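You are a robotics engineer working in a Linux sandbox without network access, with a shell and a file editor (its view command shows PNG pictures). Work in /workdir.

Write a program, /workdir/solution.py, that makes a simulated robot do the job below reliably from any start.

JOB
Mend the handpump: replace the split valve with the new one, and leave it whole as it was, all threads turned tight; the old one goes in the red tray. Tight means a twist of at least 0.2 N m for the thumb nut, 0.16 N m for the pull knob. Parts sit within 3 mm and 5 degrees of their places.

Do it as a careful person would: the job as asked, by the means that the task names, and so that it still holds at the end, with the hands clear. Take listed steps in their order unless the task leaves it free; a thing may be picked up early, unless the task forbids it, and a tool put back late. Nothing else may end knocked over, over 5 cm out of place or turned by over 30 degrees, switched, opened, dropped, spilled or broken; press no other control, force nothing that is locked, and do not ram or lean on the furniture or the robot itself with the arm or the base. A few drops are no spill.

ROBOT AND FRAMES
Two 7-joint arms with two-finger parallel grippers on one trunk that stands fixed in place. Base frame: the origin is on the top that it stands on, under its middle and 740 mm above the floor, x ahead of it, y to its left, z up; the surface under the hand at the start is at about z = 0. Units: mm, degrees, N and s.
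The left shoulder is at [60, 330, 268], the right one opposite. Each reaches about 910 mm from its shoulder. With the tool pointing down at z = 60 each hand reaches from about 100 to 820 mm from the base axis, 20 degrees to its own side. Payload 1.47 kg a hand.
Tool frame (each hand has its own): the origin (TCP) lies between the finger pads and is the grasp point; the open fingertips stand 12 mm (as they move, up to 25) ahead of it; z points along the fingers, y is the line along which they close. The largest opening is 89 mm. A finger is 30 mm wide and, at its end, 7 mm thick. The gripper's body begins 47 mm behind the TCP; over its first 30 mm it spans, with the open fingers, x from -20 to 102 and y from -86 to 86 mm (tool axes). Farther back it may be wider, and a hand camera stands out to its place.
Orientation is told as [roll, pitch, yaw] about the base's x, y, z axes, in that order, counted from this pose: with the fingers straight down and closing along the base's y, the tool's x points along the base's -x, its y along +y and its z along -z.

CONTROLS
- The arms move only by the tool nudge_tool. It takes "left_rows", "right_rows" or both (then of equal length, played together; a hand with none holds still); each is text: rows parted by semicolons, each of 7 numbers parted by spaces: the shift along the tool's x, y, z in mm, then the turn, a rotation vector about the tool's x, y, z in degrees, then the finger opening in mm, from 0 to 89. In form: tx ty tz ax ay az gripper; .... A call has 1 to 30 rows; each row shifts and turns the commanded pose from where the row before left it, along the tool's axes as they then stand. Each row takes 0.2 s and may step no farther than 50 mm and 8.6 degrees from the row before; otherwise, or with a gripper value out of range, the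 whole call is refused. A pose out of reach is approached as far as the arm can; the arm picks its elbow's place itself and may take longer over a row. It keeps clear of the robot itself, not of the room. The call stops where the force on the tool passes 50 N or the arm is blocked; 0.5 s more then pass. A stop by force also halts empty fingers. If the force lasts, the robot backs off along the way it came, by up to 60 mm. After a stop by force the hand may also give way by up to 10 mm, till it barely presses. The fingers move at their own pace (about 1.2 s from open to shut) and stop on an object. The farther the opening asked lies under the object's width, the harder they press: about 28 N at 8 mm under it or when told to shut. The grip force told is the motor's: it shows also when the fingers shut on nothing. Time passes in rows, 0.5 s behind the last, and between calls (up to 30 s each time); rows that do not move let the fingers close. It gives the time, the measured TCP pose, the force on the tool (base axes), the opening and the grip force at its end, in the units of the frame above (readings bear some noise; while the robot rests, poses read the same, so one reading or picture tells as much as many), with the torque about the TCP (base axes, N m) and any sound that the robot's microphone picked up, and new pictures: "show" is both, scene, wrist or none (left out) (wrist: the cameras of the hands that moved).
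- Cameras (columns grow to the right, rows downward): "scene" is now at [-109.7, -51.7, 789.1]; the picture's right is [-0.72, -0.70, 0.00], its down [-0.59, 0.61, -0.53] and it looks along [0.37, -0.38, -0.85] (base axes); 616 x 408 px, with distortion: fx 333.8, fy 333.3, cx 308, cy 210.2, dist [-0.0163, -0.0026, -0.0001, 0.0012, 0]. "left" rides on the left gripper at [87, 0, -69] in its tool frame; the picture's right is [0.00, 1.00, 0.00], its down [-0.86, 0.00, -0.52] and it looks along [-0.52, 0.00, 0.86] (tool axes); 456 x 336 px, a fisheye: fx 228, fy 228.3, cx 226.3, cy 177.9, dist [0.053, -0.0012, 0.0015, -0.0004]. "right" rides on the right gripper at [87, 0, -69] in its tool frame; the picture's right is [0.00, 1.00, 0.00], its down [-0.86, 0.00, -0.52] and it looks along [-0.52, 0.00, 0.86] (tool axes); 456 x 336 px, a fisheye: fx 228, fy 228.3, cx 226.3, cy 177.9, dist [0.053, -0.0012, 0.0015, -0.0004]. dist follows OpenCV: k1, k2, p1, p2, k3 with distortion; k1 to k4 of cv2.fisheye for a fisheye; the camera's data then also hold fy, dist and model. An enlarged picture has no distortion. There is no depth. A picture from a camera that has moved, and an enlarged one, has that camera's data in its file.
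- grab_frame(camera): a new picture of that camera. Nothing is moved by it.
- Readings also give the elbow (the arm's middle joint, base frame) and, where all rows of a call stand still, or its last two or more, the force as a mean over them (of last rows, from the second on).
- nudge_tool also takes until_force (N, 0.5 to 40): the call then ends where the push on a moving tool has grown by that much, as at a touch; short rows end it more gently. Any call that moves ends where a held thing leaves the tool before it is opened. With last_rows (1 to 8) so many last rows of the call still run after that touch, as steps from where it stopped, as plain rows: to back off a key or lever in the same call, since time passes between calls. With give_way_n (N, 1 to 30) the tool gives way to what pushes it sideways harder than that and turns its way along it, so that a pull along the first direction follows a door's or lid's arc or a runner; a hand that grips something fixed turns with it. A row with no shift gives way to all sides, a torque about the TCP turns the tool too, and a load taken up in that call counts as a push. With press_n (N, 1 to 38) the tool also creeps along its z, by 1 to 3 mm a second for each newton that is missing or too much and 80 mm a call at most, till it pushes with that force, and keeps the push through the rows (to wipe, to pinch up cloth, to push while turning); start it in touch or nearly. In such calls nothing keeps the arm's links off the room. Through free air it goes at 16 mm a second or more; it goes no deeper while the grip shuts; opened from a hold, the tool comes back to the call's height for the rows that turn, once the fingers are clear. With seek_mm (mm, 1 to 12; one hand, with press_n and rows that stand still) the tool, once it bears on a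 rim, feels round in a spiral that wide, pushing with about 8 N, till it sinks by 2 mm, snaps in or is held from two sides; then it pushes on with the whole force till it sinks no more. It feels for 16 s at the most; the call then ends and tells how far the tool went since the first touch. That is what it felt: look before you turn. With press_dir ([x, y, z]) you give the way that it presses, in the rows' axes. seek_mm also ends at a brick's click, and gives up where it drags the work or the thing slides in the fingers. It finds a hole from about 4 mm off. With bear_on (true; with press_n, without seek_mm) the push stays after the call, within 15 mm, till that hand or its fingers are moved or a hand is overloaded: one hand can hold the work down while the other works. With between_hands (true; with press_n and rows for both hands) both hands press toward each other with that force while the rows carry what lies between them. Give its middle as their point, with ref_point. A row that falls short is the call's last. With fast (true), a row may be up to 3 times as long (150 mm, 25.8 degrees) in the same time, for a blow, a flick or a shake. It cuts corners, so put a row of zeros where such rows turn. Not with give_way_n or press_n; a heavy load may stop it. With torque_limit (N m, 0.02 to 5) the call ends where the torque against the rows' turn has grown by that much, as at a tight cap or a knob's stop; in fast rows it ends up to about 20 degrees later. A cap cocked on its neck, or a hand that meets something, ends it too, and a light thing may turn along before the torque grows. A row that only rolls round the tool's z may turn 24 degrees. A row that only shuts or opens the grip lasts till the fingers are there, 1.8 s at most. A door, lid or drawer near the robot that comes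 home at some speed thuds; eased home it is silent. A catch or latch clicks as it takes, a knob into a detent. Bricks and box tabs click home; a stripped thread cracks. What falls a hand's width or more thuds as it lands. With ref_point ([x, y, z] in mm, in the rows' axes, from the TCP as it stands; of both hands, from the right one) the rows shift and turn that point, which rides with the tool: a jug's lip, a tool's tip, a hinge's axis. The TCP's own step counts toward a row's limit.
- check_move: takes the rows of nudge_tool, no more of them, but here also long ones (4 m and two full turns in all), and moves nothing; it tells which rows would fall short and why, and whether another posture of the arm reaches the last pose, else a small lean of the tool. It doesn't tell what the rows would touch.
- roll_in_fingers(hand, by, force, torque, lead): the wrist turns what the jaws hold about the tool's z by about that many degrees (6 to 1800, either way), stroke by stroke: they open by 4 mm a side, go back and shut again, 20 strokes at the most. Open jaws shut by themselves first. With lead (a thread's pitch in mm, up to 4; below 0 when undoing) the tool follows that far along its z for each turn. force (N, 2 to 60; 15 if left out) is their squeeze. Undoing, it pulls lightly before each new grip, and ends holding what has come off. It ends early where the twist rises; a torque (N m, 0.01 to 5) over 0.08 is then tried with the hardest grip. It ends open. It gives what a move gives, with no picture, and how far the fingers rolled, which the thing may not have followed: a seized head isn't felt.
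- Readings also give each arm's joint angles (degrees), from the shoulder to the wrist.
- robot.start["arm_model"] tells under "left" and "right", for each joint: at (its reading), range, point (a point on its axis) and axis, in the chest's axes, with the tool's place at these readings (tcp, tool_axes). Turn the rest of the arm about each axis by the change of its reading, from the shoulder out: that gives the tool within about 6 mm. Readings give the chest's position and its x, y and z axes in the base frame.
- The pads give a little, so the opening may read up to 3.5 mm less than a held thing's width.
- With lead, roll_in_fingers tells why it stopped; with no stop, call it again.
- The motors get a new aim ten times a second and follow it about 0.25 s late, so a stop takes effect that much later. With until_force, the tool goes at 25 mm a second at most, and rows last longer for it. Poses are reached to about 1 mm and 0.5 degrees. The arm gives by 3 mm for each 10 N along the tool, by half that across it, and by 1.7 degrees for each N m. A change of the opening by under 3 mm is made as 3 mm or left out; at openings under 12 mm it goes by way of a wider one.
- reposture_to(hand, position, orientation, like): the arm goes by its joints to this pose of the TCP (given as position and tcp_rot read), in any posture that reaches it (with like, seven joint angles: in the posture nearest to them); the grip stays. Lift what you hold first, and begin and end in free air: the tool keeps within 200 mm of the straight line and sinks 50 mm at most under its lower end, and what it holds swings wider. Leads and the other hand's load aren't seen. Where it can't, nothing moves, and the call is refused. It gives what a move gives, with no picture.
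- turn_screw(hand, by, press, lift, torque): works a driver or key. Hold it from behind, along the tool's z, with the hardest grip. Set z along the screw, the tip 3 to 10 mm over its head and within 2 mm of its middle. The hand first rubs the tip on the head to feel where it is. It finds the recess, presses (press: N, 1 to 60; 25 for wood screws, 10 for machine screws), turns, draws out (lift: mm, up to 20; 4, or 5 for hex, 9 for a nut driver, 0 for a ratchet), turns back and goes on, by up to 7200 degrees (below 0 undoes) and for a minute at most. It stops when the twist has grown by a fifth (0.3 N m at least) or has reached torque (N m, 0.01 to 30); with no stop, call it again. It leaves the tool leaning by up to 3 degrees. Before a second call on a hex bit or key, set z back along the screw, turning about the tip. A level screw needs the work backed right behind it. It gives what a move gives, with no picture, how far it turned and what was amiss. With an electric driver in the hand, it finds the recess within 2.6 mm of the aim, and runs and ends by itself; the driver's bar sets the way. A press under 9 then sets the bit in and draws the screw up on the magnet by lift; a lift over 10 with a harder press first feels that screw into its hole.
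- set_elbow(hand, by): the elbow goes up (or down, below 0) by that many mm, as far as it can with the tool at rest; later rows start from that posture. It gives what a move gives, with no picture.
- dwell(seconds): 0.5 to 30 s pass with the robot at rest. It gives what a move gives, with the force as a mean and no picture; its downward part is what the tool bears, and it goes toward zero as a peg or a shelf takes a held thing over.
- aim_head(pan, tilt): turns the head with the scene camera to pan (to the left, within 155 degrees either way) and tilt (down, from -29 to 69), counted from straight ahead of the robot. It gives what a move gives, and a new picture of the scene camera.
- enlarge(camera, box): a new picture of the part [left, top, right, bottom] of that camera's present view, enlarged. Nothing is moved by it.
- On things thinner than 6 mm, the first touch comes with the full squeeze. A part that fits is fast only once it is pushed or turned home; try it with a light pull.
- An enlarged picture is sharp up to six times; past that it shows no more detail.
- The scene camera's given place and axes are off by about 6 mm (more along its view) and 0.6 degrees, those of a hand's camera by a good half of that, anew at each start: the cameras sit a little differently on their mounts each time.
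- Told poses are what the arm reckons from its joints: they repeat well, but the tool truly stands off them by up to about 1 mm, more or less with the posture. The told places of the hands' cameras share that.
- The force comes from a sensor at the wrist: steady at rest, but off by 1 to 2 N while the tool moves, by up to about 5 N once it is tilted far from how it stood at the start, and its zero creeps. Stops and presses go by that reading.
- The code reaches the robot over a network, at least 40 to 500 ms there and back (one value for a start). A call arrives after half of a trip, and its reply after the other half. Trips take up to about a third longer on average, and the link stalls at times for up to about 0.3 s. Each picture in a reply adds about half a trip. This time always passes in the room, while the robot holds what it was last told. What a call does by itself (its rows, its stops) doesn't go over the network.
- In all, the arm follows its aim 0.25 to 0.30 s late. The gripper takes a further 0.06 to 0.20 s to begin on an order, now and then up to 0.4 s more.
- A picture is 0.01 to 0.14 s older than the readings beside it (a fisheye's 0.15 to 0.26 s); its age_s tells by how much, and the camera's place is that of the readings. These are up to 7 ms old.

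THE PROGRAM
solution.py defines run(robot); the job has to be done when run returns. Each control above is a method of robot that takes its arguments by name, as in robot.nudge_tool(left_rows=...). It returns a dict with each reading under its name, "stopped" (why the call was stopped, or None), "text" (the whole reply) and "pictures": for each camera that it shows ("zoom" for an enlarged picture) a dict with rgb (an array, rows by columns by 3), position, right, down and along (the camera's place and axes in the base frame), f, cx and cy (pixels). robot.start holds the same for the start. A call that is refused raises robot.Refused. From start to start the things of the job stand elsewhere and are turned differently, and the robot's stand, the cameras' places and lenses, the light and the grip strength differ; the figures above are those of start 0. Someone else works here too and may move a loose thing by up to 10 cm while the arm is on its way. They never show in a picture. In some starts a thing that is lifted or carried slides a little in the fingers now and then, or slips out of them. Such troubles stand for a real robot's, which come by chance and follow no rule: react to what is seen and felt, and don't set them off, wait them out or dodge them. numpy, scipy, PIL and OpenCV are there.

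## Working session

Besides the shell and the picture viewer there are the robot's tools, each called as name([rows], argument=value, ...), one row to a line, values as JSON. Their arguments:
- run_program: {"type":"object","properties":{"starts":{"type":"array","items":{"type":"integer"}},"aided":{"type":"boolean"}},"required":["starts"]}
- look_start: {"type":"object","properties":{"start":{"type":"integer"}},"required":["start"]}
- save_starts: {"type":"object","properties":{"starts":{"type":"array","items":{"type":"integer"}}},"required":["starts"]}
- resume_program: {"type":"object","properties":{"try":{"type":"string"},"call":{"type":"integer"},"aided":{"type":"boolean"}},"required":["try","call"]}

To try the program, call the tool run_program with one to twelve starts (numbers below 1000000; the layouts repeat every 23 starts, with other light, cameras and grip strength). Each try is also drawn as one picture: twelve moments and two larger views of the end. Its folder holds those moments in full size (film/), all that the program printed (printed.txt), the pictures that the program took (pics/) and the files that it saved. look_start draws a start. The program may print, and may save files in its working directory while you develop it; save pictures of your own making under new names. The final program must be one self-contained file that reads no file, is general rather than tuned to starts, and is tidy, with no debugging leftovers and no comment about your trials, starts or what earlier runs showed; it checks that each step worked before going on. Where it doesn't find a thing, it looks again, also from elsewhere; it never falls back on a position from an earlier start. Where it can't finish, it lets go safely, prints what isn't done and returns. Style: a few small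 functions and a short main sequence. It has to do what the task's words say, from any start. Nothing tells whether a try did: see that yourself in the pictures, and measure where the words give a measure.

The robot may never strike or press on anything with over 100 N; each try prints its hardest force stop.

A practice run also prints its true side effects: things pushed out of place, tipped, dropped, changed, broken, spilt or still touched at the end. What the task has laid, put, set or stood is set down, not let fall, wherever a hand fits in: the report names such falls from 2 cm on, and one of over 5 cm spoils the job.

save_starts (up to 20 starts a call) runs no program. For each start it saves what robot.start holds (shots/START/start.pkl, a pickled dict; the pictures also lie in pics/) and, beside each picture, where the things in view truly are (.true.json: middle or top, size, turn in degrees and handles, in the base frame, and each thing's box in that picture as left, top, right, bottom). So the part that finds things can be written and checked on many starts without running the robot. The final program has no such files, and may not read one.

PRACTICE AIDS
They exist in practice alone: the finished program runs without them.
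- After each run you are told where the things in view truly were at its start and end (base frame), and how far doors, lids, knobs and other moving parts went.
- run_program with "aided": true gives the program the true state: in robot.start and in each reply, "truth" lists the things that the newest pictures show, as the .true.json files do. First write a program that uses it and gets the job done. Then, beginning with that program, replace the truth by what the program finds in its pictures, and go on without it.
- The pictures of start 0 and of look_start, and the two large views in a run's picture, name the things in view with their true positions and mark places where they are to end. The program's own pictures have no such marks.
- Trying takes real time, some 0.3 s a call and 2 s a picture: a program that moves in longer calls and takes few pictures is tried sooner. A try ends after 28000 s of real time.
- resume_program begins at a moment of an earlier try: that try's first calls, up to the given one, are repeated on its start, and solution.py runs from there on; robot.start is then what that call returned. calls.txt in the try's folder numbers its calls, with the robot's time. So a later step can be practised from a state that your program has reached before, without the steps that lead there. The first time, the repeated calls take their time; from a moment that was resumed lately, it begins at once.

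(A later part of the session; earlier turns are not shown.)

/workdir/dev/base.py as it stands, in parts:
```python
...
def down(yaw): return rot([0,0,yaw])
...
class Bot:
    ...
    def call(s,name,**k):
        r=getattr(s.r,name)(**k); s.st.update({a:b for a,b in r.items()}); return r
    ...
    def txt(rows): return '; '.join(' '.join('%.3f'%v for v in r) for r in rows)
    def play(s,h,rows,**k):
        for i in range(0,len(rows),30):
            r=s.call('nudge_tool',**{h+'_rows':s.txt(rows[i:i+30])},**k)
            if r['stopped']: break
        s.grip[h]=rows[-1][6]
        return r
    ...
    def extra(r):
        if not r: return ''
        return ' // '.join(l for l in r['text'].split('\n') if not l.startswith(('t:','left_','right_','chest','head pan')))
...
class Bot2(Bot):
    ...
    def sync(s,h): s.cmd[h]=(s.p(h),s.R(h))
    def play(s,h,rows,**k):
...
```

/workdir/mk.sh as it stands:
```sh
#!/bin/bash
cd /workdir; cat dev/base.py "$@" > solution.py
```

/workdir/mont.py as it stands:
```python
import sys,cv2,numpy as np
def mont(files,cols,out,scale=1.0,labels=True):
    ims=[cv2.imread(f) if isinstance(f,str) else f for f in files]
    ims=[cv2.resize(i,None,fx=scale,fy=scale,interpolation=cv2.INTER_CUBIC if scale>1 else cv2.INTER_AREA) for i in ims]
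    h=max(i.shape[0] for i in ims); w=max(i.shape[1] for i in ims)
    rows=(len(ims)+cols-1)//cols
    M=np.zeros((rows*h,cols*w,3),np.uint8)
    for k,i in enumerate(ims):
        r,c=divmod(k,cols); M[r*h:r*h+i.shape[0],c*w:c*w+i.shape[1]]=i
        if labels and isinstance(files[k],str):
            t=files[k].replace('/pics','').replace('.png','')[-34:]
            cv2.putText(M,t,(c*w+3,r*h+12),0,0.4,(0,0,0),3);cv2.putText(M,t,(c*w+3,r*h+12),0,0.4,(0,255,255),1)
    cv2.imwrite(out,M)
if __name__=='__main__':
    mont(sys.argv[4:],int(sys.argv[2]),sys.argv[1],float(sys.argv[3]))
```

```bash
cd /workdir; python3 mont.py view/a.png 3 1 shots/{0,1,2,3,6,13,17,4,15}/pics/000_scene.png; python3 - <<'E'
import json,pickle
for s in range(23):
    d={}
    for c in('scene','left','right'):
        for t in json.load(open(f'shots/{s}/pics/000_{c}.true.json'))['things']:
            d.setdefault(t['name'],t)
    st=pickle.load(open(f'shots/{s}/start.pkl','rb'))
    f=lambda n:(d[n].get('centre') or d[n].get('top'))[:2]+[d[n]['yaw']] if n in d else None
    print(s,'knob',f('pull knob'),'valve',f('new valve'),'tray',f('red tray'),'leaf',f('leaflet'),st['left_position'],st['right_position'],st['head pan, tilt'],[n for n in d if n not in('new valve','pump barrel','spout head','red gasket','guide plate','thumb nut','pull knob','red tray','leaflet')])
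E
```

```text
0 knob [177.0, -205.0, -45.0] valve [251.0, -476.0, -101.0] tray [403.0, -403.0, -45.0] leaf [224.0, 45.0, -41.0] [319.9, -17.8, 456.2] [327.3, -330.3, 357.0] [-45.8, 57.9] []
1 knob [247.0, -276.0, -45.0] valve [369.0, -388.0, -61.0] tray [245.0, -476.0, -92.0] leaf [286.0, -74.0, -45.0] [319.0, -30.8, 446.0] [433.1, -476.8, 410.2] [-41.5, 57.5] []
2 knob [180.0, 30.0, -90.0] valve [230.0, -87.0, 90.0] tray [111.0, -170.0, -10.0] leaf [445.0, 280.0, -83.0] [351.1, 173.8, 456.9] [357.8, -158.3, 450.1] [-2.3, 70.1] []
3 knob [134.0, -35.0, 45.0] valve [450.0, 71.0, -32.0] tray [308.0, 83.0, -45.0] leaf None [361.3, 150.6, 418.9] [339.1, -196.5, 439.6] [9.1, 65.2] []
4 knob [247.0, -276.0, -45.0] valve [212.0, -429.0, -165.0] tray [397.0, -409.0, 180.0] leaf [296.0, -47.0, -42.0] [318.5, -30.6, 427.6] [391.7, -537.5, 456.2] [-39.2, 66.0] []
5 knob [177.0, -205.0, -45.0] valve [278.0, -328.0, -148.0] tray [248.0, -537.0, 123.0] leaf [230.0, 43.0, -36.0] [391.4, -11.8, 432.7] [549.6, -329.6, 357.4] [-50.2, 63.1] []
6 knob [64.0, -106.0, 45.0] valve [434.0, 7.0, 126.0] tray [238.0, 29.0, 118.0] leaf None [318.2, -35.7, 468.4] [375.1, -480.2, 423.6] [-24.4, 67.8] ['pump plunger']
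7 knob [177.0, -205.0, -45.0] valve [367.0, -513.0, -99.0] tray [295.0, -370.0, -139.0] leaf [219.0, 40.0, -43.0] [388.6, -44.0, 360.4] [434.0, -330.3, 357.1] [-28.3, 61.1] ['pump plunger']
8 knob [247.0, -276.0, -45.0] valve [243.0, -522.0, -153.0] tray [377.0, -441.0, -143.0] leaf [287.0, -42.0, -41.0] [314.5, -59.8, 428.4] [270.3, -283.7, 429.4] [-52.4, 60.9] []
9 knob [177.0, -205.0, -45.0] valve [267.0, -523.0, -179.0] tray [286.0, -334.0, -157.0] leaf [222.0, 43.0, -48.0] [390.9, -24.4, 379.5] [344.2, -379.8, 460.2] [-39.0, 60.5] []
10 knob [247.0, -276.0, -45.0] valve [221.0, -476.0, 9.0] tray [474.0, -474.0, -45.0] leaf [252.0, -3.0, -39.0] [314.9, -60.2, 463.3] [385.5, -478.2, 461.7] [-38.4, 54.7] []
11 knob [134.0, -35.0, 45.0] valve [421.0, 56.0, -3.0] tray [262.0, 96.0, -163.0] leaf None [380.1, 94.2, 452.8] [416.5, -260.6, 469.9] [-12.5, 59.5] []
12 knob [180.0, 30.0, -90.0] valve [13.0, -121.0, -3.0] tray [120.0, -191.0, 76.0] leaf [462.0, 278.0, -86.0] [377.7, 103.6, 411.4] [348.9, -177.6, 441.3] [-14.9, 62.1] []
13 knob [120.0, -30.0, 90.0] valve [269.0, 119.0, 121.0] tray [113.0, 123.0, 72.0] leaf None [369.2, 130.1, 408.3] [365.4, -140.4, 441.4] [-7.7, 69.2] []
14 knob [247.0, -276.0, -45.0] valve [316.0, -511.0, -178.0] tray [198.0, -414.0, -8.0] leaf [326.0, -54.0, -60.0] [316.2, -49.6, 393.8] [303.3, -467.5, 390.9] [-31.3, 60.4] []
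15 knob [64.0, -106.0, 45.0] valve [297.0, -60.0, 161.0] tray [262.0, 120.0, 45.0] leaf None [387.7, -58.0, 339.3] [411.9, -493.4, 411.1] [-14.4, 69.1] []
16 knob [247.0, -276.0, -45.0] valve [217.0, -511.0, 43.0] tray [332.0, -604.0, -128.0] leaf [318.0, -61.0, -33.0] [391.0, -14.0, 403.8] [311.5, -438.0, 447.9] [-36.8, 56.5] []
17 knob [64.0, -177.0, 45.0] valve [180.0, -224.0, -152.0] tray [185.0, -52.0, 148.0] leaf None [316.4, -50.8, 381.6] [373.6, -528.9, 426.9] [-18.3, 70.3] []
18 knob [120.0, -30.0, 90.0] valve [320.0, 203.0, -9.0] tray [144.0, 121.0, 180.0] leaf None [363.8, 145.0, 423.0] [376.7, -107.1, 468.2] [6.1, 61.0] []
19 knob [64.0, -106.0, 45.0] valve [187.0, 14.0, -152.0] tray [405.0, -23.0, -133.0] leaf None [315.1, -56.6, 428.5] [331.4, -370.2, 407.1] [-6.2, 67.2] ['pump plunger']
20 knob [120.0, -30.0, 90.0] valve [227.0, -39.0, -136.0] tray [126.0, 138.0, -41.0] leaf None [380.8, 94.1, 458.8] [329.7, -211.5, 366.0] [9.1, 70.6] []
21 knob [180.0, 30.0, -90.0] valve [4.0, -168.0, -68.0] tray [194.0, -170.0, -38.0] leaf [456.0, 271.0, -76.0] [366.7, 136.6, 457.6] [351.0, -173.5, 469.1] [-2.3, 62.4] []
22 knob [120.0, -30.0, 90.0] valve [224.0, 47.0, 89.0] tray [145.0, 192.0, 95.0] leaf None [371.8, 123.1, 431.8] [370.0, -128.3, 429.8] [5.9, 67.5] []
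```

View /workdir/view/a.png

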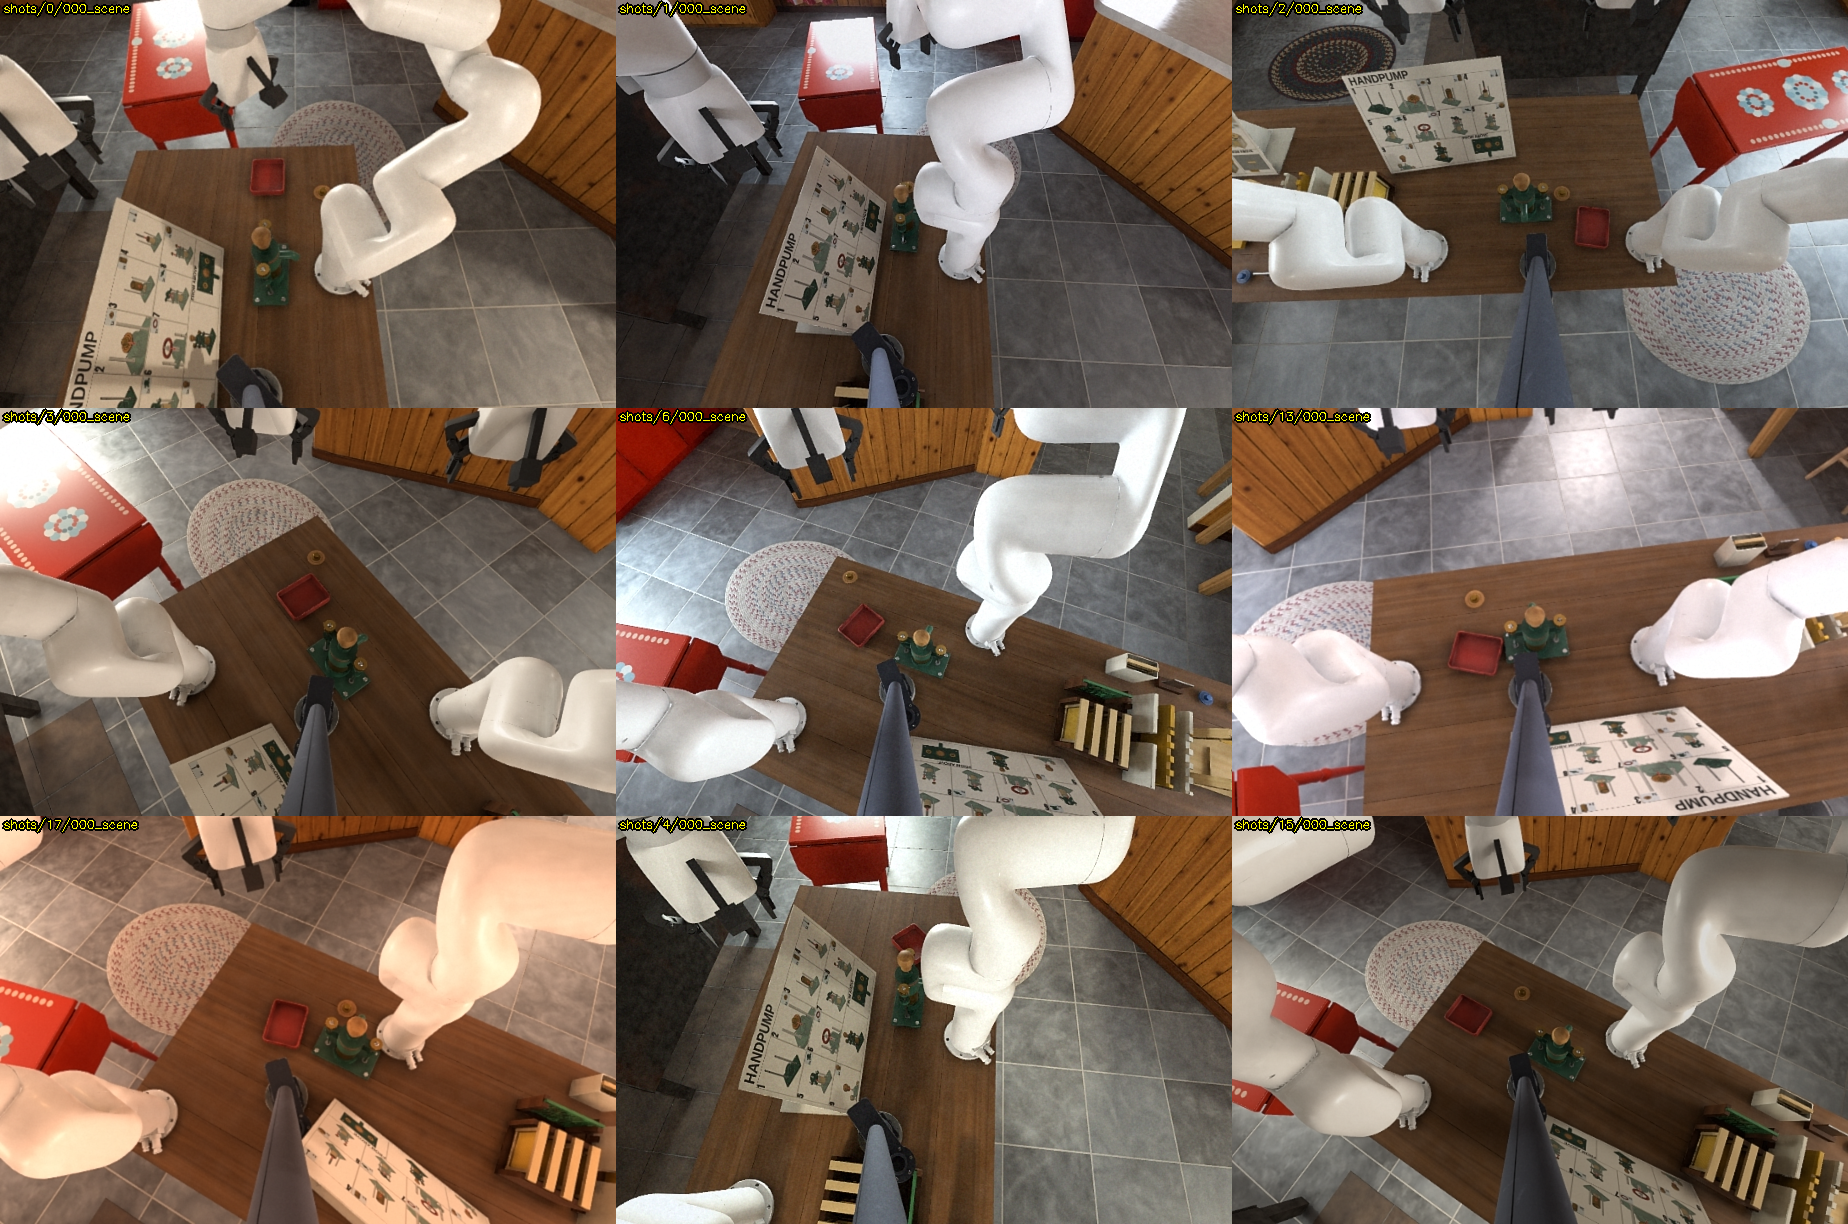

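```bash
cd /workdir; python3 - <<'E'
import pickle,pprint
st=pickle.load(open('shots/17/start.pkl','rb'))
pprint.pprint(st['arm_model'],width=200)
print(st['text'])
E
cat > dev/e14.py <<'E'
BASE={'left':np.array([60,330.]),'right':np.array([60,-330.])}
def wrap(a): return (a+180)%360-180
def azi(h,p): d=np.array(p[:2])-BASE[h]; return np.degrees(np.arctan2(d[1],d[0]))
def phi(h,p,yaw): return wrap(yaw-azi(h,p)-180)
def polar_path(h,p0,f0,p1,f1,n=None):
    a=[np.array(p[:2])-BASE[h] for p in(p0,p1)]
    r=[np.linalg.norm(x) for x in a];az=[np.degrees(np.arctan2(x[1],x[0])) for x in a]
    n=n or 6
    out=[]
    for t in np.linspace(0,1,n+1)[1:]:
        A=az[0]+t*(az[1]-az[0]);rr=r[0]+t*(r[1]-r[0])
        out.append((np.r_[BASE[h]+rr*np.array([np.cos(np.radians(A)),np.sin(np.radians(A))]),p0[2]+t*(p1[2]-p0[2])],A+180+f0+t*(f1-f0)))
    return out
def rows_of(p,yaw,way,g):
    out=[]
    for q,y in way:
        out.append([*(down(yaw).T@(np.array(q)-p)),0,0,-wrap(y-yaw),g]);p,yaw=np.array(q,float),y
    return out
def run(robot):
    b=Bot2(robot); T=time.time(); print('clock',T)
    def to(h,p,f):
        f0=phi(h,b.p(h),b.st[h+'_tcp_rot'][2]); q7=b.st[h+'_joint angles'][6]; f0=q7+wrap(f0-q7)
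        way=polar_path(h,b.p(h),f0,p,f,30)
        r=b.play(h,rows_of(b.p(h),b.st[h+'_tcp_rot'][2],way,60)); b.sync(h)
        r=b.call('set_elbow',hand=h,by=200); print(h,b.p(h),b.st[h+'_joint angles'],b.st[h+'_elbow'],b.extra(r)[:150])
    def chk(h,p,f,zs,swing=0):
        yaw=azi(h,p)+180+f; p0=b.p(h);y0=b.st[h+'_tcp_rot'][2]
        way=polar_path(h,p0,phi(h,p0,y0),[*p,zs[0]],f)
        way+=[([*p,z],yaw) for z in zs[1:]]
        t=robot.check_move(**{h+'_rows':b.txt(rows_of(p0,y0,way,34))})['text']
        return 'f%d:'%f+('ok' if 'every row' in t else t.split('short: ')[1].replace('the arm would meet ','').replace('another posture of the arm reaches the last pose','AP')[:70])
    to('left',[60,630,430],0); to('right',[380,-330,430],0)
    pts=[(13,-121),(4,-168),(111,-170),(120,-191),(198,-414),(212,-429),(180,-224),(221,-476),(113,123),(144,121),(145,192),(126,138),(320,203),(450,71),(262,120)]
    for p in pts: print(p,*[chk('right',p,f,[300,150,35]) for f in(-120,-60,0,60,120)],sep=' | ')
    print('clock',time.time(),time.time()-T)
E
./mk.sh dev/e14.py
```

```text
{'left': {'at': [51.09, -2.81, 4.8, 94.85, 0.22, 87.99, -124.1],
          'axis': [[0.0, 0.0, -1.0], [0.7781, 0.6281, 0.0], [0.0308, -0.0381, -0.9988], [0.8279, 0.5609, 0.0041], [-0.5607, 0.8273, 0.0359], [0.8278, 0.561, 0.0003], [0.0002, -0.0008, 1.0]],
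          'point': [[60.0, 330.0, 0.0], [60.0, 330.0, 0.0], [51.0, 341.2, 292.7], [80.4, 297.8, 295.2], [273.7, 11.9, 360.4], [273.7, 11.9, 360.4], [316.3, -50.9, 263.4]],
          'range': [[-175.0, 175.0], [-116.0, 118.0], [-175.0, 175.0], [-3.0, 181.0], [-175.0, 175.0], [-95.0, 178.0], [-175.0, 175.0]],
          'slides': [False, False, False, False, False, False, False],
          'tcp': [316.3, -50.8, 113.6],
          'tool_axes': [[-1.0, -0.0005, 0.0002], [-0.0005, 1.0, 0.0008], [-0.0002, 0.0008, -1.0]]},
 'right': {'at': [-57.07, -18.8, 18.88, 101.83, 6.02, 96.01, 141.45],
           'axis': [[0.0, 0.0, 1.0], [0.8393, 0.5437, 0.0], [-0.1752, 0.2704, 0.9467], [0.6276, 0.7715, -0.1042], [0.7783, -0.6191, 0.1042], [0.6225, 0.7826, 0.0001], [-0.0003, 0.0004, -1.0]],
           'point': [[60.0, -330.0, 0.0], [60.0, -330.0, 0.0], [8.7, -250.8, 277.4], [48.5, -281.0, 293.4], [313.9, -481.7, 405.8], [313.9, -481.7, 405.8], [373.3, -529.0, 308.7]],
           'range': [[-175.0, 175.0], [-116.0, 118.0], [-175.0, 175.0], [-3.0, 181.0], [-175.0, 175.0], [-95.0, 178.0], [-175.0, 175.0]],
           'slides': [False, False, False, False, False, False, False],
           'tcp': [373.3, -528.9, 158.9],
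           'tool_axes': [[-1.0, -0.0008, 0.0003], [-0.0008, 1.0, 0.0004], [-0.0003, 0.0004, -1.0]]}}
t: 0.0
left_position: [316.4, -50.8, 381.6]
left_tcp_rot: [0.0, 0.0, 0.0]
left_contact_force: [-0.1, -0.1, 0.0]
left_ft_torque: [0.01, -0.02, 0.0]
left_width: 88.9
left_finger_force: 0.0
left_joint angles: [51.1, -2.8, 4.8, 94.9, 0.2, 88.0, -124.1]
left_elbow: [80.1, 298.0, 563.1]
right_position: [373.6, -528.9, 426.9]
right_tcp_rot: [0.0, 0.0, 0.1]
right_contact_force: [0.0, 0.0, 0.1]
right_ft_torque: [0.0, 0.01, 0.0]
right_width: 88.9
right_finger_force: 0.1
right_joint angles: [-57.1, -18.8, 18.9, 101.8, 6.0, 96.0, 141.5]
right_elbow: [49.0, -280.9, 561.0]
chest position: [0.0, -0.1, 268.0]
chest axes: [[1.0, 0.0002, 0.0], [-0.0002, 1.0, 0.0], [0.0, 0.0, 1.0]]
head pan, tilt: [-18.3, 70.3]
```

run_program(starts=[13,2], aided=true)

```text
start 13: the program crashed; ended at 0 s after 1 calls; force stops 0; side effects: none; picture: runs/019_start13/film.png
truly, at the start (base frame, mm): new valve middle [269.0, 119.0, 10.0], turned 121.0 degrees; pump barrel middle [120.0, -30.0, 62.0], turned 90.0 degrees; spout head middle [142.0, -30.0, 111.0], turned 90.0 degrees; red gasket middle [120.0, -30.0, 136.0], turned 90.0 degrees; guide plate middle [120.0, -30.0, 151.0], turned 90.0 degrees; thumb nut middle [120.0, -82.0, 155.0], turned 90.0 degrees; thumb nut middle [120.0, 22.0, 155.0], turned 90.0 degrees; pull knob middle [120.0, -30.0, 197.0], turned 90.0 degrees; red tray top [113.0, 123.0, 4.0], turned 72.0 degrees
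truly, at the end (base frame, mm): new valve middle [269.0, 119.0, 10.0], turned 121.0 degrees; pump barrel middle [120.0, -30.0, 62.0], turned 90.0 degrees; spout head middle [142.0, -30.0, 111.0], turned 90.0 degrees; red gasket middle [120.0, -30.0, 136.0], turned 90.0 degrees; guide plate middle [120.0, -30.0, 151.0], turned 90.0 degrees; thumb nut middle [120.0, -82.0, 155.0], turned 90.0 degrees; thumb nut middle [120.0, 22.0, 155.0], turned 90.0 degrees; pull knob middle [120.0, -30.0, 197.0], turned 90.0 degrees; red tray top [113.0, 123.0, 4.0], turned 72.0 degrees
clock 1798654751.2517161
Traceback (most recent call last):
  File "solution.py", line 150, in run
    to('left',[60,630,430],0); to('right',[380,-330,430],0)
    ~~^^^^^^^^^^^^^^^^^^^^^^^
  File "solution.py", line 142, in to
    r=b.play(h,rows_of(b.p(h),b.st[h+'_tcp_rot'][2],way,60)); b.sync(h)
  File "solution.py", line 86, in play
    r=super().play(h,rows,**k)
  File "solution.py", line 32, in play
    r=s.call('nudge_tool',**{h+'_rows':s.txt(rows[i:i+30])},**k)
  File "solution.py", line 14, in call
    r=getattr(s.r,name)(**k); s.st.update({a:b for a,b in r.items()}); return r
Refused: row 1 steps farther than a row can; nothing moved

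start 2: the program crashed; ended at 0 s after 1 calls; force stops 0; side effects: none; picture: runs/019_start2/film.png
truly, at the start (base frame, mm): new valve middle [230.0, -87.0, 10.0], turned 90.0 degrees; pump barrel middle [180.0, 30.0, 62.0], turned -90.0 degrees; spout head middle [158.0, 30.0, 111.0], turned -90.0 degrees; red gasket middle [180.0, 30.0, 136.0], turned -90.0 degrees; guide plate middle [180.0, 30.0, 151.0], turned -90.0 degrees; thumb nut middle [180.0, 82.0, 155.0], turned -90.0 degrees; thumb nut middle [180.0, -22.0, 155.0], turned -90.0 degrees; pull knob middle [180.0, 30.0, 197.0], turned -90.0 degrees; red tray top [111.0, -170.0, 4.0], turned -10.0 degrees; leaflet middle [445.0, 280.0, 133.0], turned -83.0 degrees
truly, at the end (base frame, mm): new valve middle [230.0, -87.0, 10.0], turned 90.0 degrees; pump barrel middle [180.0, 30.0, 62.0], turned -90.0 degrees; spout head middle [158.0, 30.0, 111.0], turned -90.0 degrees; red gasket middle [180.0, 30.0, 136.0], turned -90.0 degrees; guide plate middle [180.0, 30.0, 151.0], turned -90.0 degrees; thumb nut middle [180.0, 82.0, 155.0], turned -90.0 degrees; thumb nut middle [180.0, -22.0, 155.0], turned -90.0 degrees; pull knob middle [180.0, 30.0, 197.0], turned -90.0 degrees; red tray top [111.0, -170.0, 4.0], turned -10.0 degrees; leaflet middle [445.0, 280.0, 133.0], turned -83.0 degrees
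clock 1798654749.9078286
Traceback (most recent call last):
  File "solution.py", line 150, in run
    to('left',[60,630,430],0); to('right',[380,-330,430],0)
    ~~^^^^^^^^^^^^^^^^^^^^^^^
  File "solution.py", line 142, in to
    r=b.play(h,rows_of(b.p(h),b.st[h+'_tcp_rot'][2],way,60)); b.sync(h)
  File "solution.py", line 86, in play
    r=super().play(h,rows,**k)
  File "solution.py", line 32, in play
    r=s.call('nudge_tool',**{h+'_rows':s.txt(rows[i:i+30])},**k)
  File "solution.py", line 14, in call
    r=getattr(s.r,name)(**k); s.st.update({a:b for a,b in r.items()}); return r
Refused: row 1 steps farther than a row can; nothing moved
```

```bash
cd /workdir; mkdir -p src; cat > src/a_motion.py <<'E'
"""Mend the handpump: open it, swap the split valve for the new one, close and tighten it."""
import cv2
import numpy as np
from scipy import ndimage, optimize
from scipy.spatial.transform import Rotation


class Trouble(Exception):
    """A step did not work."""


def wrap(angle):
    return (angle + 180) % 360 - 180


def heading(angle):
    return np.stack([np.cos(np.radians(angle)), np.sin(np.radians(angle))], -1)


def bearing(vector):
    return np.degrees(np.arctan2(vector[1], vector[0]))


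def tool_axes(roll, pitch, yaw):
    return Rotation.from_euler("xyz", [roll, pitch, yaw], degrees=True).as_matrix() @ np.diag([-1.0, 1.0, -1.0])


# ---------------------------------------------------------------- moving

class Arm:
    """One arm with its tool pointing down. A pose is (x, y, z, yaw)."""

    def __init__(self, robot, side):
        self.robot, self.side = robot, side
        self.base = np.array(robot.start["arm_model"][side]["point"][0][:2])
        self.note(robot.start)
        self.aim, self.aim_lean, self.grip = self.pose.copy(), self.lean.copy(), 89

    def note(self, reply):
        def read(name):
            return np.array(reply[f"{self.side}_{name}"], float)
        self.pose = np.r_[read("position"), read("tcp_rot")[2]]
        self.lean = read("tcp_rot")[:2]
        self.force = np.array(reply.get(f"{self.side}_mean force", read("contact_force")), float)
        self.twist, self.width, self.joints = read("ft_torque")[2], float(read("width")), read("joint angles")
        return reply

    def wrist_angle(self, xy, yaw):
        """0 where the hand's camera faces away from the arm's base."""
        return wrap(yaw - bearing(np.asarray(xy) - self.base) - 180)

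    def rows(self, poses, grips):
        """The text of rows that lead the commanded pose through these poses."""
        rows, place, axes = [], self.aim[:3], tool_axes(*self.aim_lean, self.aim[3])
        for pose, grip in zip(poses, grips):
            goal = tool_axes(0, 0, pose[3])
            turn = Rotation.from_matrix(axes.T @ goal).as_rotvec(degrees=True)
            rows.append(" ".join(f"{v:.3f}" for v in (*axes.T @ (pose[:3] - place), *turn, grip)))
            place, axes = pose[:3], goal
        return "; ".join(rows)

    def play(self, poses, grips=None, **options):
        """Run through the poses; tells whether a touch or twist asked for in the options ended it."""
        poses = np.array(poses, float)
        grips = np.broadcast_to(self.grip if grips is None else grips, len(poses))
        for i in range(0, len(poses), 30):
            part = poses[i:i + 30]
            rows = {f"{self.side}_rows": self.rows(part, grips[i:i + 30])}
            reply = self.note(self.robot.nudge_tool(**rows, **options))
            self.aim, self.aim_lean, self.grip = part[-1].copy(), np.zeros(2), grips[i:i + 30][-1]
            if "out of reach" in reply["text"] or (reply["stopped"] and not options):
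                self.aim, self.aim_lean = self.pose.copy(), self.lean.copy()
                raise Trouble(f"the {self.side} arm was stopped: {reply['stopped'] or 'out of reach'}")
            if reply["stopped"]:
                self.aim[2:] = self.pose[2], self.pose[3] if "torque_limit" in options else self.aim[3]
                return True
        return False

    def line(self, goal, step):
        """Poses along a straight line, which starts and ends gently."""
        change = np.r_[np.asarray(goal[:3]) - self.aim[:3], wrap(goal[3] - self.aim[3])]
        return self.aim + np.outer(eased(max(np.linalg.norm(change[:3]) / step, abs(change[3]) / 8)), change)

    def arc(self, goal, step, start=None):
        """Poses that lead round the arm's base, the wrist staying within its range."""
        start = self.aim if start is None else start
        ends = []
        for pose in (start, goal):
            offset = np.asarray(pose[:2]) - self.base
            ends.append([np.linalg.norm(offset), bearing(offset), pose[2], self.wrist_angle(pose[:2], pose[3])])
        if start is self.aim:
            roll = self.joints[6] * WRIST_SENSE[self.side]
            ends[0][3] = roll + wrap(ends[0][3] - roll)
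        change = np.subtract(ends[1], ends[0])
        length = np.linalg.norm([change[0], np.radians(change[1]) * max(ends[0][0], ends[1][0]), change[2]])
        radius, angle, z, wrist = (ends[0] + np.outer(eased(max(length / step, abs(change[1] + change[3]) / 8)), change)).T
        return np.c_[self.base + radius[:, None] * heading(angle), z, angle + 180 + wrist]

    def settle(self):
        """In free air the readings tell where the commanded pose has drifted."""
        self.aim[:3] += 0.5 * (self.pose[:3] - self.aim[:3])
        self.aim[3] += 0.5 * wrap(self.pose[3] - self.aim[3])
        self.aim_lean = 0.5 * self.lean

    def move(self, goal, step=45, grip=None):
        self.play(self.line(goal, step), grip)
        self.settle()

    def swing(self, goal, step=45, grip=None):
        self.play(self.arc(goal, step), grip)
        self.settle()

    def level(self, z, step=45):
        self.move([*self.aim[:2], z, self.aim[3]], step)

    def jaws(self, opening):
        self.play([self.aim], opening)

    def raise_elbow(self):
        self.note(self.robot.set_elbow(hand=self.side, by=200))

    def reaches(self, poses):
        """Whether the arm can swing to the first pose and go straight on through the others."""
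        way = self.arc(poses[0], 45)
        way = np.vstack([way[np.linspace(0, len(way) - 1, 7).astype(int)[1:]], *poses[1:]])
        text = self.robot.check_move(**{f"{self.side}_rows": self.rows(way, [self.grip] * len(way))})["text"]
        self.why = text
        return "every row is in reach" in text


WRIST_SENSE = {"left": 1, "right": -1}


def eased(steps):
    """Fractions of a way of so many steps, with shorter ones at both ends."""
    count = int(np.ceil(steps))
    if count < 2:
        return np.ones(1)
    pace = np.r_[0.35, 0.7, np.ones(max(count - 2, 0)), 0.7, 0.35]
    return np.cumsum(pace) / pace.sum()
E
cat > dev/harness.py <<'E'


# ==== development harness ====
import pickle, time, os
class Tape:
    """records every call; can replay the first N calls of an earlier tape"""
    def __init__(s, robot, replay=None):
        s._r=robot; s.log=[]; s.old=[]; s.truth={}; s.t=0
        s.Refused=getattr(robot,'Refused',Exception)
        if replay:
            path,n=replay
            s.old=load_tape(path); s.old=s.old if n is None else s.old[:n+1]
            s.start=s.old[0][2]
        else: s.start=dict(robot.start)
        s.f=open('tape.pkl','wb') if robot is not None else None
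        s._keep('start',{},s.start)
    def _keep(s,name,k,r):
        s.log.append(name)
        if isinstance(r,dict):
            s.t=r.get('t',s.t)
            if r.get('truth') is not None: s.last_truth=r['truth']
        if s.f:
            if isinstance(r,dict) and r.get('pictures'):
                r=dict(r); r['pictures']={c:{**p,'rgb':cv2.imencode('.png',p['rgb'])[1].tobytes()} for c,p in r['pictures'].items()}
            pickle.dump((name,k,r),s.f); s.f.flush()
    def __getattr__(s,name):
        def call(**k):
            i=len(s.log)
            if i<len(s.old):
                n,k0,r=s.old[i]
                if n!=name: raise SystemError(f'replay differs at call {i}: {n} vs {name}')
            else:
                if s._r is None: raise EOFError('tape ended')
                try: r=getattr(s._r,name)(**k)
                except s._r.Refused as e: r='refused:'+str(e)
            s._keep(name,k,r)
            if isinstance(r,str): raise s.Refused(r)
            return r
        return call
def load_tape(path):
    out=[]
    with open(path,'rb') as f:
        while True:
            try: n,k,r=pickle.load(f)
            except EOFError: return out
            if isinstance(r,dict) and r.get('pictures'):
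                for p in r['pictures'].values(): p['rgb']=cv2.imdecode(np.frombuffer(p['rgb'],np.uint8),1)
            out.append((n,k,r))
E
cat > dev/e15.py <<'E'
def run(robot):
    robot=Tape(robot); T=time.time()
    L,R=Arm(robot,'left'),Arm(robot,'right')
    def at(a,p,z,f): return np.r_[p,z,bearing(np.array(p)-a.base)+180+f]
    for a,p in((L,[60,630]),(R,[380,-330])):
        print(a.side,a.wrist_angle(a.aim[:2],a.aim[3]),a.joints)
        a.swing(at(a,p,430,0)); print(a.pose,a.joints); a.raise_elbow(); print(a.pose,a.joints,robot.t)
    def chk(a,p,f,zs):
        ok=a.reaches([at(a,p,z,f) for z in zs])
        return 'f%d:'%f+('ok' if ok else a.why.split('short: ')[1].replace('the arm would meet ','').replace('another posture of the arm reaches the last pose','AP')[:70])
    pts=[(13,-121),(4,-168),(111,-170),(120,-191),(198,-414),(212,-429),(180,-224),(221,-476),(113,123),(144,121),(145,192),(126,138),(320,203),(450,71),(262,120)]
    for p in pts: print(p,*[chk(R,p,f,[300,150,35]) for f in(-120,-60,0,60,120)],sep=' | ')
    print('clock',time.time()-T)
E
cat > mk2.sh <<'E'
#!/bin/bash
# usage: mk2.sh extra.py  -> solution.py = src/*.py + harness + extra
cat src/*.py dev/harness.py "$@" > solution.py
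E
chmod +x mk2.sh; ./mk2.sh dev/e15.py; python3 - <<'E'
import pickle,numpy as np
for s in range(0,23):
    st=pickle.load(open(f'/workdir/shots/{s}/start.pkl','rb'))
    o=[]
    for h,y in(('left',330),('right',-330)):
        p=st[h+'_position'];az=np.degrees(np.arctan2(p[1]-y,p[0]-60));o+=[round((0-az-180+180)%360-180),st[h+'_joint angles'],st['arm_model'][h]['axis'][6][2],st['arm_model'][h]['point'][0]]
    print(s,*o)
E
```

```text
0 -127 [48.0, -3.2, 4.9, 82.5, 0.3, 100.7, -127.0] 1.0 [60.0, 330.0, 0.0] -180 [60.8, -55.0, -32.9, 128.2, -26.9, 100.7, -144.9] -1.0 [60.0, -330.0, 0.0]
1 -126 [50.5, -2.1, 3.7, 83.2, 0.1, 98.9, -125.8] 1.0 [60.0, 330.0, 0.0] -159 [-58.1, -15.3, 29.9, 100.4, 7.7, 92.9, 151.3] -1.0 [60.0, -330.0, 0.0]
2 -152 [74.5, -28.2, -29.8, 100.5, -14.1, 104.1, -135.7] 1.0 [60.0, 330.0, 0.0] 150 [66.0, -24.1, -24.9, 100.7, -10.1, 101.2, -139.1] -1.0 [60.0, -330.0, 0.0]
3 -149 [53.6, -23.1, -16.7, 106.9, -6.5, 95.3, -142.3] 1.0 [60.0, 330.0, 0.0] 154 [70.7, -33.8, -27.4, 107.5, -15.2, 102.8, -136.1] -1.0 [60.0, -330.0, 0.0]
4 -126 [49.4, -3.5, 4.7, 87.9, 0.3, 95.7, -126.0] 1.0 [60.0, 330.0, 0.0] -148 [-52.2, -12.3, 16.5, 91.4, 3.5, 100.4, 144.6] -1.0 [60.0, -330.0, 0.0]
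5 -134 [40.0, 3.7, 6.2, 78.7, -0.4, 97.7, -133.8] 1.0 [60.0, 330.0, 0.0] 180 [109.0, -38.5, -78.9, 90.3, -38.1, 96.6, -152.1] -1.0 [60.0, -330.0, 0.0]
6 -125 [50.2, 0.8, 4.7, 75.7, -0.1, 103.4, -125.2] 1.0 [60.0, 330.0, 0.0] -155 [-62.7, -25.3, 26.3, 105.8, 11.0, 97.1, 142.7] -1.0 [60.0, -330.0, 0.0]
7 -131 [46.1, 4.4, 2.7, 90.0, -0.2, 85.6, -131.2] 1.0 [60.0, 330.0, 0.0] -180 [90.9, -55.1, -52.4, 111.8, -42.2, 104.6, -138.5] -1.0 [60.0, -330.0, 0.0]
8 -123 [53.0, 1.0, 3.9, 82.6, -0.1, 96.3, -123.1] 1.0 [60.0, 330.0, 0.0] 168 [63.9, -52.8, -21.4, 118.7, -18.2, 111.2, -136.1] -1.0 [60.0, -330.0, 0.0]
9 -133 [37.1, 2.3, 10.2, 89.3, -0.4, 88.4, -132.7] 1.0 [60.0, 330.0, 0.0] -170 [-55.3, -35.6, 25.3, 105.1, 15.1, 107.3, 150.4] -1.0 [60.0, -330.0, 0.0]
10 -123 [53.7, 4.4, 3.4, 72.3, -0.2, 103.3, -122.9] 1.0 [60.0, 330.0, 0.0] -156 [-61.5, -20.4, 26.8, 95.6, 9.2, 102.6, 145.8] -1.0 [60.0, -330.0, 0.0]
11 -144 [41.1, -10.8, -4.0, 91.1, -0.7, 99.6, -142.9] 1.0 [60.0, 330.0, 0.0] 169 [96.2, -36.9, -49.1, 90.7, -29.5, 112.5, -138.8] -1.0 [60.0, -330.0, 0.0]
12 -145 [49.7, -15.2, -11.6, 102.1, -3.0, 92.8, -141.6] 1.0 [60.0, 330.0, 0.0] 152 [66.8, -28.8, -25.5, 105.0, -12.2, 101.1, -138.2] -1.0 [60.0, -330.0, 0.0]
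13 -147 [49.4, -19.7, -12.7, 106.5, -4.3, 92.8, -142.8] 1.0 [60.0, 330.0, 0.0] 148 [57.7, -20.2, -19.1, 100.4, -6.6, 98.7, -141.3] -1.0 [60.0, -330.0, 0.0]
14 -124 [49.4, -2.6, 6.3, 92.6, 0.4, 90.0, -124.3] 1.0 [60.0, 330.0, 0.0] -151 [-51.2, -38.0, 13.3, 122.0, 8.2, 95.2, 140.1] -1.0 [60.0, -330.0, 0.0]
15 -130 [49.6, 5.8, 0.2, 91.7, 0.0, 82.5, -130.2] 1.0 [60.0, 330.0, 0.0] -155 [-61.7, -17.9, 29.1, 102.2, 8.7, 93.7, 146.6] -1.0 [60.0, -330.0, 0.0]
16 -134 [39.7, 2.1, 6.6, 85.6, -0.2, 92.5, -133.7] 1.0 [60.0, 330.0, 0.0] -157 [-55.7, -36.5, 18.1, 110.0, 11.0, 104.9, 141.8] -1.0 [60.0, -330.0, 0.0]
17 -124 [51.1, -2.8, 4.8, 94.9, 0.2, 88.0, -124.1] 1.0 [60.0, 330.0, 0.0] -148 [-57.1, -18.8, 18.9, 101.8, 6.0, 96.0, 141.5] -1.0 [60.0, -330.0, 0.0]
18 -149 [67.3, -23.8, -25.9, 105.0, -10.2, 96.5, -137.9] 1.0 [60.0, 330.0, 0.0] 145 [46.6, -11.6, -9.4, 89.0, -2.0, 102.4, -143.0] -1.0 [60.0, -330.0, 0.0]
19 -123 [52.5, 0.6, 4.1, 83.1, 0.0, 96.3, -123.3] 1.0 [60.0, 330.0, 0.0] -172 [-55.7, -43.7, 26.1, 118.3, 18.0, 101.7, 147.6] -1.0 [60.0, -330.0, 0.0]
20 -144 [44.9, -10.3, -7.2, 89.5, -1.3, 100.6, -142.4] 1.0 [60.0, 330.0, 0.0] 156 [62.6, -40.2, -24.9, 124.8, -15.7, 92.6, -137.6] -1.0 [60.0, -330.0, 0.0]
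21 -148 [66.4, -19.3, -25.2, 95.8, -8.3, 101.6, -139.2] 1.0 [60.0, 330.0, 0.0] 152 [70.6, -26.1, -27.6, 97.6, -12.2, 105.5, -137.9] -1.0 [60.0, -330.0, 0.0]
22 -146 [45.5, -16.8, -9.3, 100.2, -2.7, 96.5, -143.9] 1.0 [60.0, 330.0, 0.0] 147 [60.5, -19.1, -20.9, 101.3, -6.6, 96.7, -140.2] -1.0 [60.0, -330.0, 0.0]
```

```bash
cd /workdir; python3 - <<'E'
p='src/a_motion.py'
s=open(p).read()
s=s.replace('''        self.base = np.array(robot.start["arm_model"][side]["point"][0][:2])
''','''        model = robot.start["arm_model"][side]
        self.base, self.roll_sense = np.array(model["point"][0][:2]), np.sign(model["axis"][6][2])
''').replace("WRIST_SENSE[self.side]","self.roll_sense").replace('''WRIST_SENSE = {"left": 1, "right": -1}


''','')
open(p,'w').write(s)
E
./mk2.sh dev/e15.py
```

```text
(no output)
```

run_program(starts=[13], aided=true)

```text
start 13: the program ran to its end; ended at 41 s after 80 calls; force stops 0; side effects: none; picture: runs/020_start13/film.png
truly, at the start (base frame, mm): new valve middle [269.0, 119.0, 10.0], turned 121.0 degrees; pump barrel middle [120.0, -30.0, 62.0], turned 90.0 degrees; spout head middle [142.0, -30.0, 111.0], turned 90.0 degrees; red gasket middle [120.0, -30.0, 136.0], turned 90.0 degrees; guide plate middle [120.0, -30.0, 151.0], turned 90.0 degrees; thumb nut middle [120.0, -82.0, 155.0], turned 90.0 degrees; thumb nut middle [120.0, 22.0, 155.0], turned 90.0 degrees; pull knob middle [120.0, -30.0, 197.0], turned 90.0 degrees; red tray top [113.0, 123.0, 4.0], turned 72.0 degrees
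truly, at the end (base frame, mm): new valve middle [269.0, 119.0, 10.0], turned 121.0 degrees; pump barrel middle [120.0, -30.0, 62.0], turned 90.0 degrees; spout head middle [142.0, -30.0, 111.0], turned 90.0 degrees; red gasket middle [120.0, -30.0, 136.0], turned 90.0 degrees; guide plate middle [120.0, -30.0, 151.0], turned 90.0 degrees; thumb nut middle [120.0, -82.0, 155.0], turned 90.0 degrees; thumb nut middle [120.0, 22.0, 155.0], turned 90.0 degrees; pull knob middle [120.0, -30.0, 197.0], turned 90.0 degrees; red tray top [113.0, 123.0, 4.0], turned 72.0 degrees
hort by 2 | f-60:row 8 (row 8: joint 2, 4 at its end (1 is at the shoulder); short by 2 | f0:row 8 (row 8: joint 2, 4 at its end (1 is at the shoulder); short by 2 | f60:row 8 (row 8: joint 2, 4 at its end (1 is at the shoulder); short by 2 | f120:row 8 (row 8: joint 2, 4 at its end (1 is at the shoulder); short by 2
(212, -429) | f-120:ok | f-60:ok | f0:ok | f60:ok | f120:ok
(180, -224) | f-120:row 8 (row 8: joint 2, 4 at its end (1 is at the shoulder); short by 3 | f-60:row 8 (row 8: joint 2, 4 at its end (1 is at the shoulder); short by 3 | f0:row 8 (row 8: joint 2, 4 at its end (1 is at the shoulder); short by 3 | f60:row 8 (row 8: joint 2, 4 at its end (1 is at the shoulder); short by 3 | f120:row 8 (row 8: joint 2, 4 at its end (1 is at the shoulder); short by 3
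(221, -476) | f-120:ok | f-60:ok | f0:ok | f60:ok | f120:ok
(113, 123) | f-120:ok | f-60:row 6, 7, 8 (row 6: the other arm; short by 36.0 mm and 1.0 degrees; A | f0:row 6, 7, 8 (row 6: the other arm; short by 24.0 mm and 3.0 degrees; A | f60:row 6, 7, 8 (row 6: the other arm; short by 40.0 mm and 9.0 degrees; A | f120:row 6, 7, 8 (row 6: the other arm; short by 34.0 mm and 10.0 degrees; 
(144, 121) | f-120:ok | f-60:row 6, 7, 8 (row 6: the other arm; short by 15.0 mm and 0.0 degrees; A | f0:row 7, 8 (row 7: the other arm; short by 109.0 mm and 0.0 degrees; AP) | f60:row 6, 7, 8 (row 6: the other arm; short by 27.0 mm and 6.0 degrees; A | f120:row 6, 7, 8 (row 6: the other arm; short by 13.0 mm and 4.0 degrees; A
(145, 192) | f-120:row 6, 7, 8 (row 6: the other arm; short by 33.0 mm and 2.0 degrees; n | f-60:row 6, 7, 8 (row 6: the other arm; short by 53.0 mm and 1.0 degrees; n | f0:row 6, 7, 8 (row 6: the other arm; short by 59.0 mm and 7.0 degrees; n | f60:row 6, 7, 8 (row 6: the other arm; short by 80.0 mm and 15.0 degrees;  | f120:row 6, 7, 8 (row 6: the other arm; short by 43.0 mm and 12.0 degrees; 
(126, 138) | f-120:row 7, 8 (row 7: the other arm; short by 146.0 mm and 0.0 degrees; AP) | f-60:row 6, 7, 8 (row 6: the other arm; short by 41.0 mm and 1.0 degrees; A | f0:row 6, 7, 8 (row 6: the other arm; short by 21.0 mm and 2.0 degrees; A | f60:row 6, 7, 8 (row 6: the other arm; short by 54.0 mm and 11.0 degrees;  | f120:row 6, 7, 8 (row 6: the other arm; short by 36.0 mm and 11.0 degrees; 
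(320, 203) | f-120:ok | f-60:ok | f0:ok | f60:ok | f120:ok
(450, 71) | f-120:ok | f-60:ok | f0:ok | f60:ok | f120:ok
(262, 120) | f-120:ok | f-60:ok | f0:ok | f60:ok | f120:ok
clock 54.078410148620605
```

```bash
cd /workdir; cat runs/020_start13/printed.txt; ls runs/020_start13
```

```text
left -147.11704427567713 [  49.4  -19.7  -12.7  106.5   -4.3   92.8 -142.8]
[ 59.7 629.4 429.4 -90. ] [-39.7 -38.3 -29.1 110.8 -18.1 103.   22.5]
[ 60.2 629.5 429.1 -90.1] [-62.2 -32.6 -17.2 111.5  -9.4  99.9  11.5] 10.3
right 148.16694965010277 [  57.7  -20.2  -19.1  100.4   -6.6   98.7 -141.3]
[ 380.1 -329.5  430.   180. ] [ 14.7 -27.3  -9.9 108.8  -4.4  98.    5.3]
[ 380.2 -329.6  430.1 -179.9] [ 14.8 -27.3  -9.9 108.8  -4.4  98.    5.2] 17.4
(13, -121) | f-120:ok | f-60:ok | f0:row 8 (row 8: the robot's body; short by 86.0 mm and 0.0 degrees; no c | f60:ok | f120:ok
(4, -168) | f-120:ok | f-60:ok | f0:ok | f60:ok | f120:ok
(111, -170) | f-120:row 8 (row 8: joint 2, 4 at its end (1 is at the shoulder); short by 1 | f-60:row 8 (row 8: joint 2, 4 at its end (1 is at the shoulder); short by 1 | f0:row 8 (row 8: joint 2, 4 at its end (1 is at the shoulder); short by 1 | f60:row 8 (row 8: joint 2, 4 at its end (1 is at the shoulder); short by 1 | f120:row 8 (row 8: joint 2, 4 at its end (1 is at the shoulder); short by 1
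(120, -191) | f-120:row 8 (row 8: joint 2, 4 at its end (1 is at the shoulder); short by 4 | f-60:row 8 (row 8: joint 2, 4 at its end (1 is at the shoulder); short by 4 | f0:row 8 (row 8: joint 2, 4 at its end (1 is at the shoulder); short by 4 | f60:row 8 (row 8: joint 2, 4 at its end (1 is at the shoulder); short by 4 | f120:row 8 (row 8: joint 2, 4 at its end (1 is at the shoulder); short by 4
(198, -414) | f-120:row 8 (row 8: joint 2, 4 at its end (1 is at the shoulder); short by 2 | f-60:row 8 (row 8: joint 2, 4 at its end (1 is at the shoulder); short by 2 | f0:row 8 (row 8: joint 2, 4 at its end (1 is at the shoulder); short by 2 | f60:row 8 (row 8: joint 2, 4 at its end (1 is at the shoulder); short by 2 | f120:row 8 (row 8: joint 2, 4 at its end (1 is at the shoulder); short by 2
(212, -429) | f-120:ok | f-60:ok | f0:ok | f60:ok | f120:ok
(180, -224) | f-120:row 8 (row 8: joint 2, 4 at its end (1 is at the shoulder); short by 3 | f-60:row 8 (row 8: joint 2, 4 at its end (1 is at the shoulder); short by 3 | f0:row 8 (row 8: joint 2, 4 at its end (1 is at the shoulder); short by 3 | f60:row 8 (row 8: joint 2, 4 at its end (1 is at the shoulder); short by 3 | f120:row 8 (row 8: joint 2, 4 at its end (1 is at the shoulder); short by 3
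(221, -476) | f-120:ok | f-60:ok | f0:ok | f60:ok | f120:ok
(113, 123) | f-120:ok | f-60:row 6, 7, 8 (row 6: the other arm; short by 36.0 mm and 1.0 degrees; A | f0:row 6, 7, 8 (row 6: the other arm; short by 24.0 mm and 3.0 degrees; A | f60:row 6, 7, 8 (row 6: the other arm; short by 40.0 mm and 9.0 degrees; A | f120:row 6, 7, 8 (row 6: the other arm; short by 34.0 mm and 10.0 degrees; 
(144, 121) | f-120:ok | f-60:row 6, 7, 8 (row 6: the other arm; short by 15.0 mm and 0.0 degrees; A | f0:row 7, 8 (row 7: the other arm; short by 109.0 mm and 0.0 degrees; AP) | f60:row 6, 7, 8 (row 6: the other arm; short by 27.0 mm and 6.0 degrees; A | f120:row 6, 7, 8 (row 6: the other arm; short by 13.0 mm and 4.0 degrees; A
(145, 192) | f-120:row 6, 7, 8 (row 6: the other arm; short by 33.0 mm and 2.0 degrees; n | f-60:row 6, 7, 8 (row 6: the other arm; short by 53.0 mm and 1.0 degrees; n | f0:row 6, 7, 8 (row 6: the other arm; short by 59.0 mm and 7.0 degrees; n | f60:row 6, 7, 8 (row 6: the other arm; short by 80.0 mm and 15.0 degrees;  | f120:row 6, 7, 8 (row 6: the other arm; short by 43.0 mm and 12.0 degrees; 
(126, 138) | f-120:row 7, 8 (row 7: the other arm; short by 146.0 mm and 0.0 degrees; AP) | f-60:row 6, 7, 8 (row 6: the other arm; short by 41.0 mm and 1.0 degrees; A | f0:row 6, 7, 8 (row 6: the other arm; short by 21.0 mm and 2.0 degrees; A | f60:row 6, 7, 8 (row 6: the other arm; short by 54.0 mm and 11.0 degrees;  | f120:row 6, 7, 8 (row 6: the other arm; short by 36.0 mm and 11.0 degrees; 
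(320, 203) | f-120:ok | f-60:ok | f0:ok | f60:ok | f120:ok
(450, 71) | f-120:ok | f-60:ok | f0:ok | f60:ok | f120:ok
(262, 120) | f-120:ok | f-60:ok | f0:ok | f60:ok | f120:ok
clock 54.078410148620605
calls.txt
film
film.png
pics
printed.txt
solution.py
tape.pkl
```

```bash
cd /workdir; cat > dev/e16.py <<'E'
def run(robot):
    robot=Tape(robot); T=time.time()
    L,R=Arm(robot,'left'),Arm(robot,'right')
    def at(a,p,z,f): return np.r_[p,z,bearing(np.array(p)-a.base)+180+f]
    def chk(a,p,f,zs,n=60):
        ok=a.reaches([at(a,p,z,f) for z in zs])
        return 'f%d:'%f+('ok' if ok else a.why.split('short: ')[1].replace('the arm would meet ','').replace('another posture of the arm reaches the last pose','AP').replace('short by','').replace('degrees','')[:n])
    for pan in(-150,-90,-30,30,90,150): robot.aim_head(pan=pan,tilt=15)
    R.swing(at(R,[380,-330],430,0))
    for p in((120,-191),(27,-214),(64,-177)): print(p,chk(R,p,0,[300,178,56],400))
    for az,r in((90,420),(90,550),(135,550),(45,550)):
        L.swing(at(L,L.base+r*heading(az),430,0)); L.raise_elbow(); print(az,r,L.joints)
        for p in((145,192),(126,138),(130,215)):
            print('  ',p,*[chk(R,p,f,[200,120,38],45) for f in(-130,-90,0,90,130)],sep=' | ')
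    print('clock',time.time()-T)
E
./mk2.sh dev/e16.py
```

```text
(no output)
```

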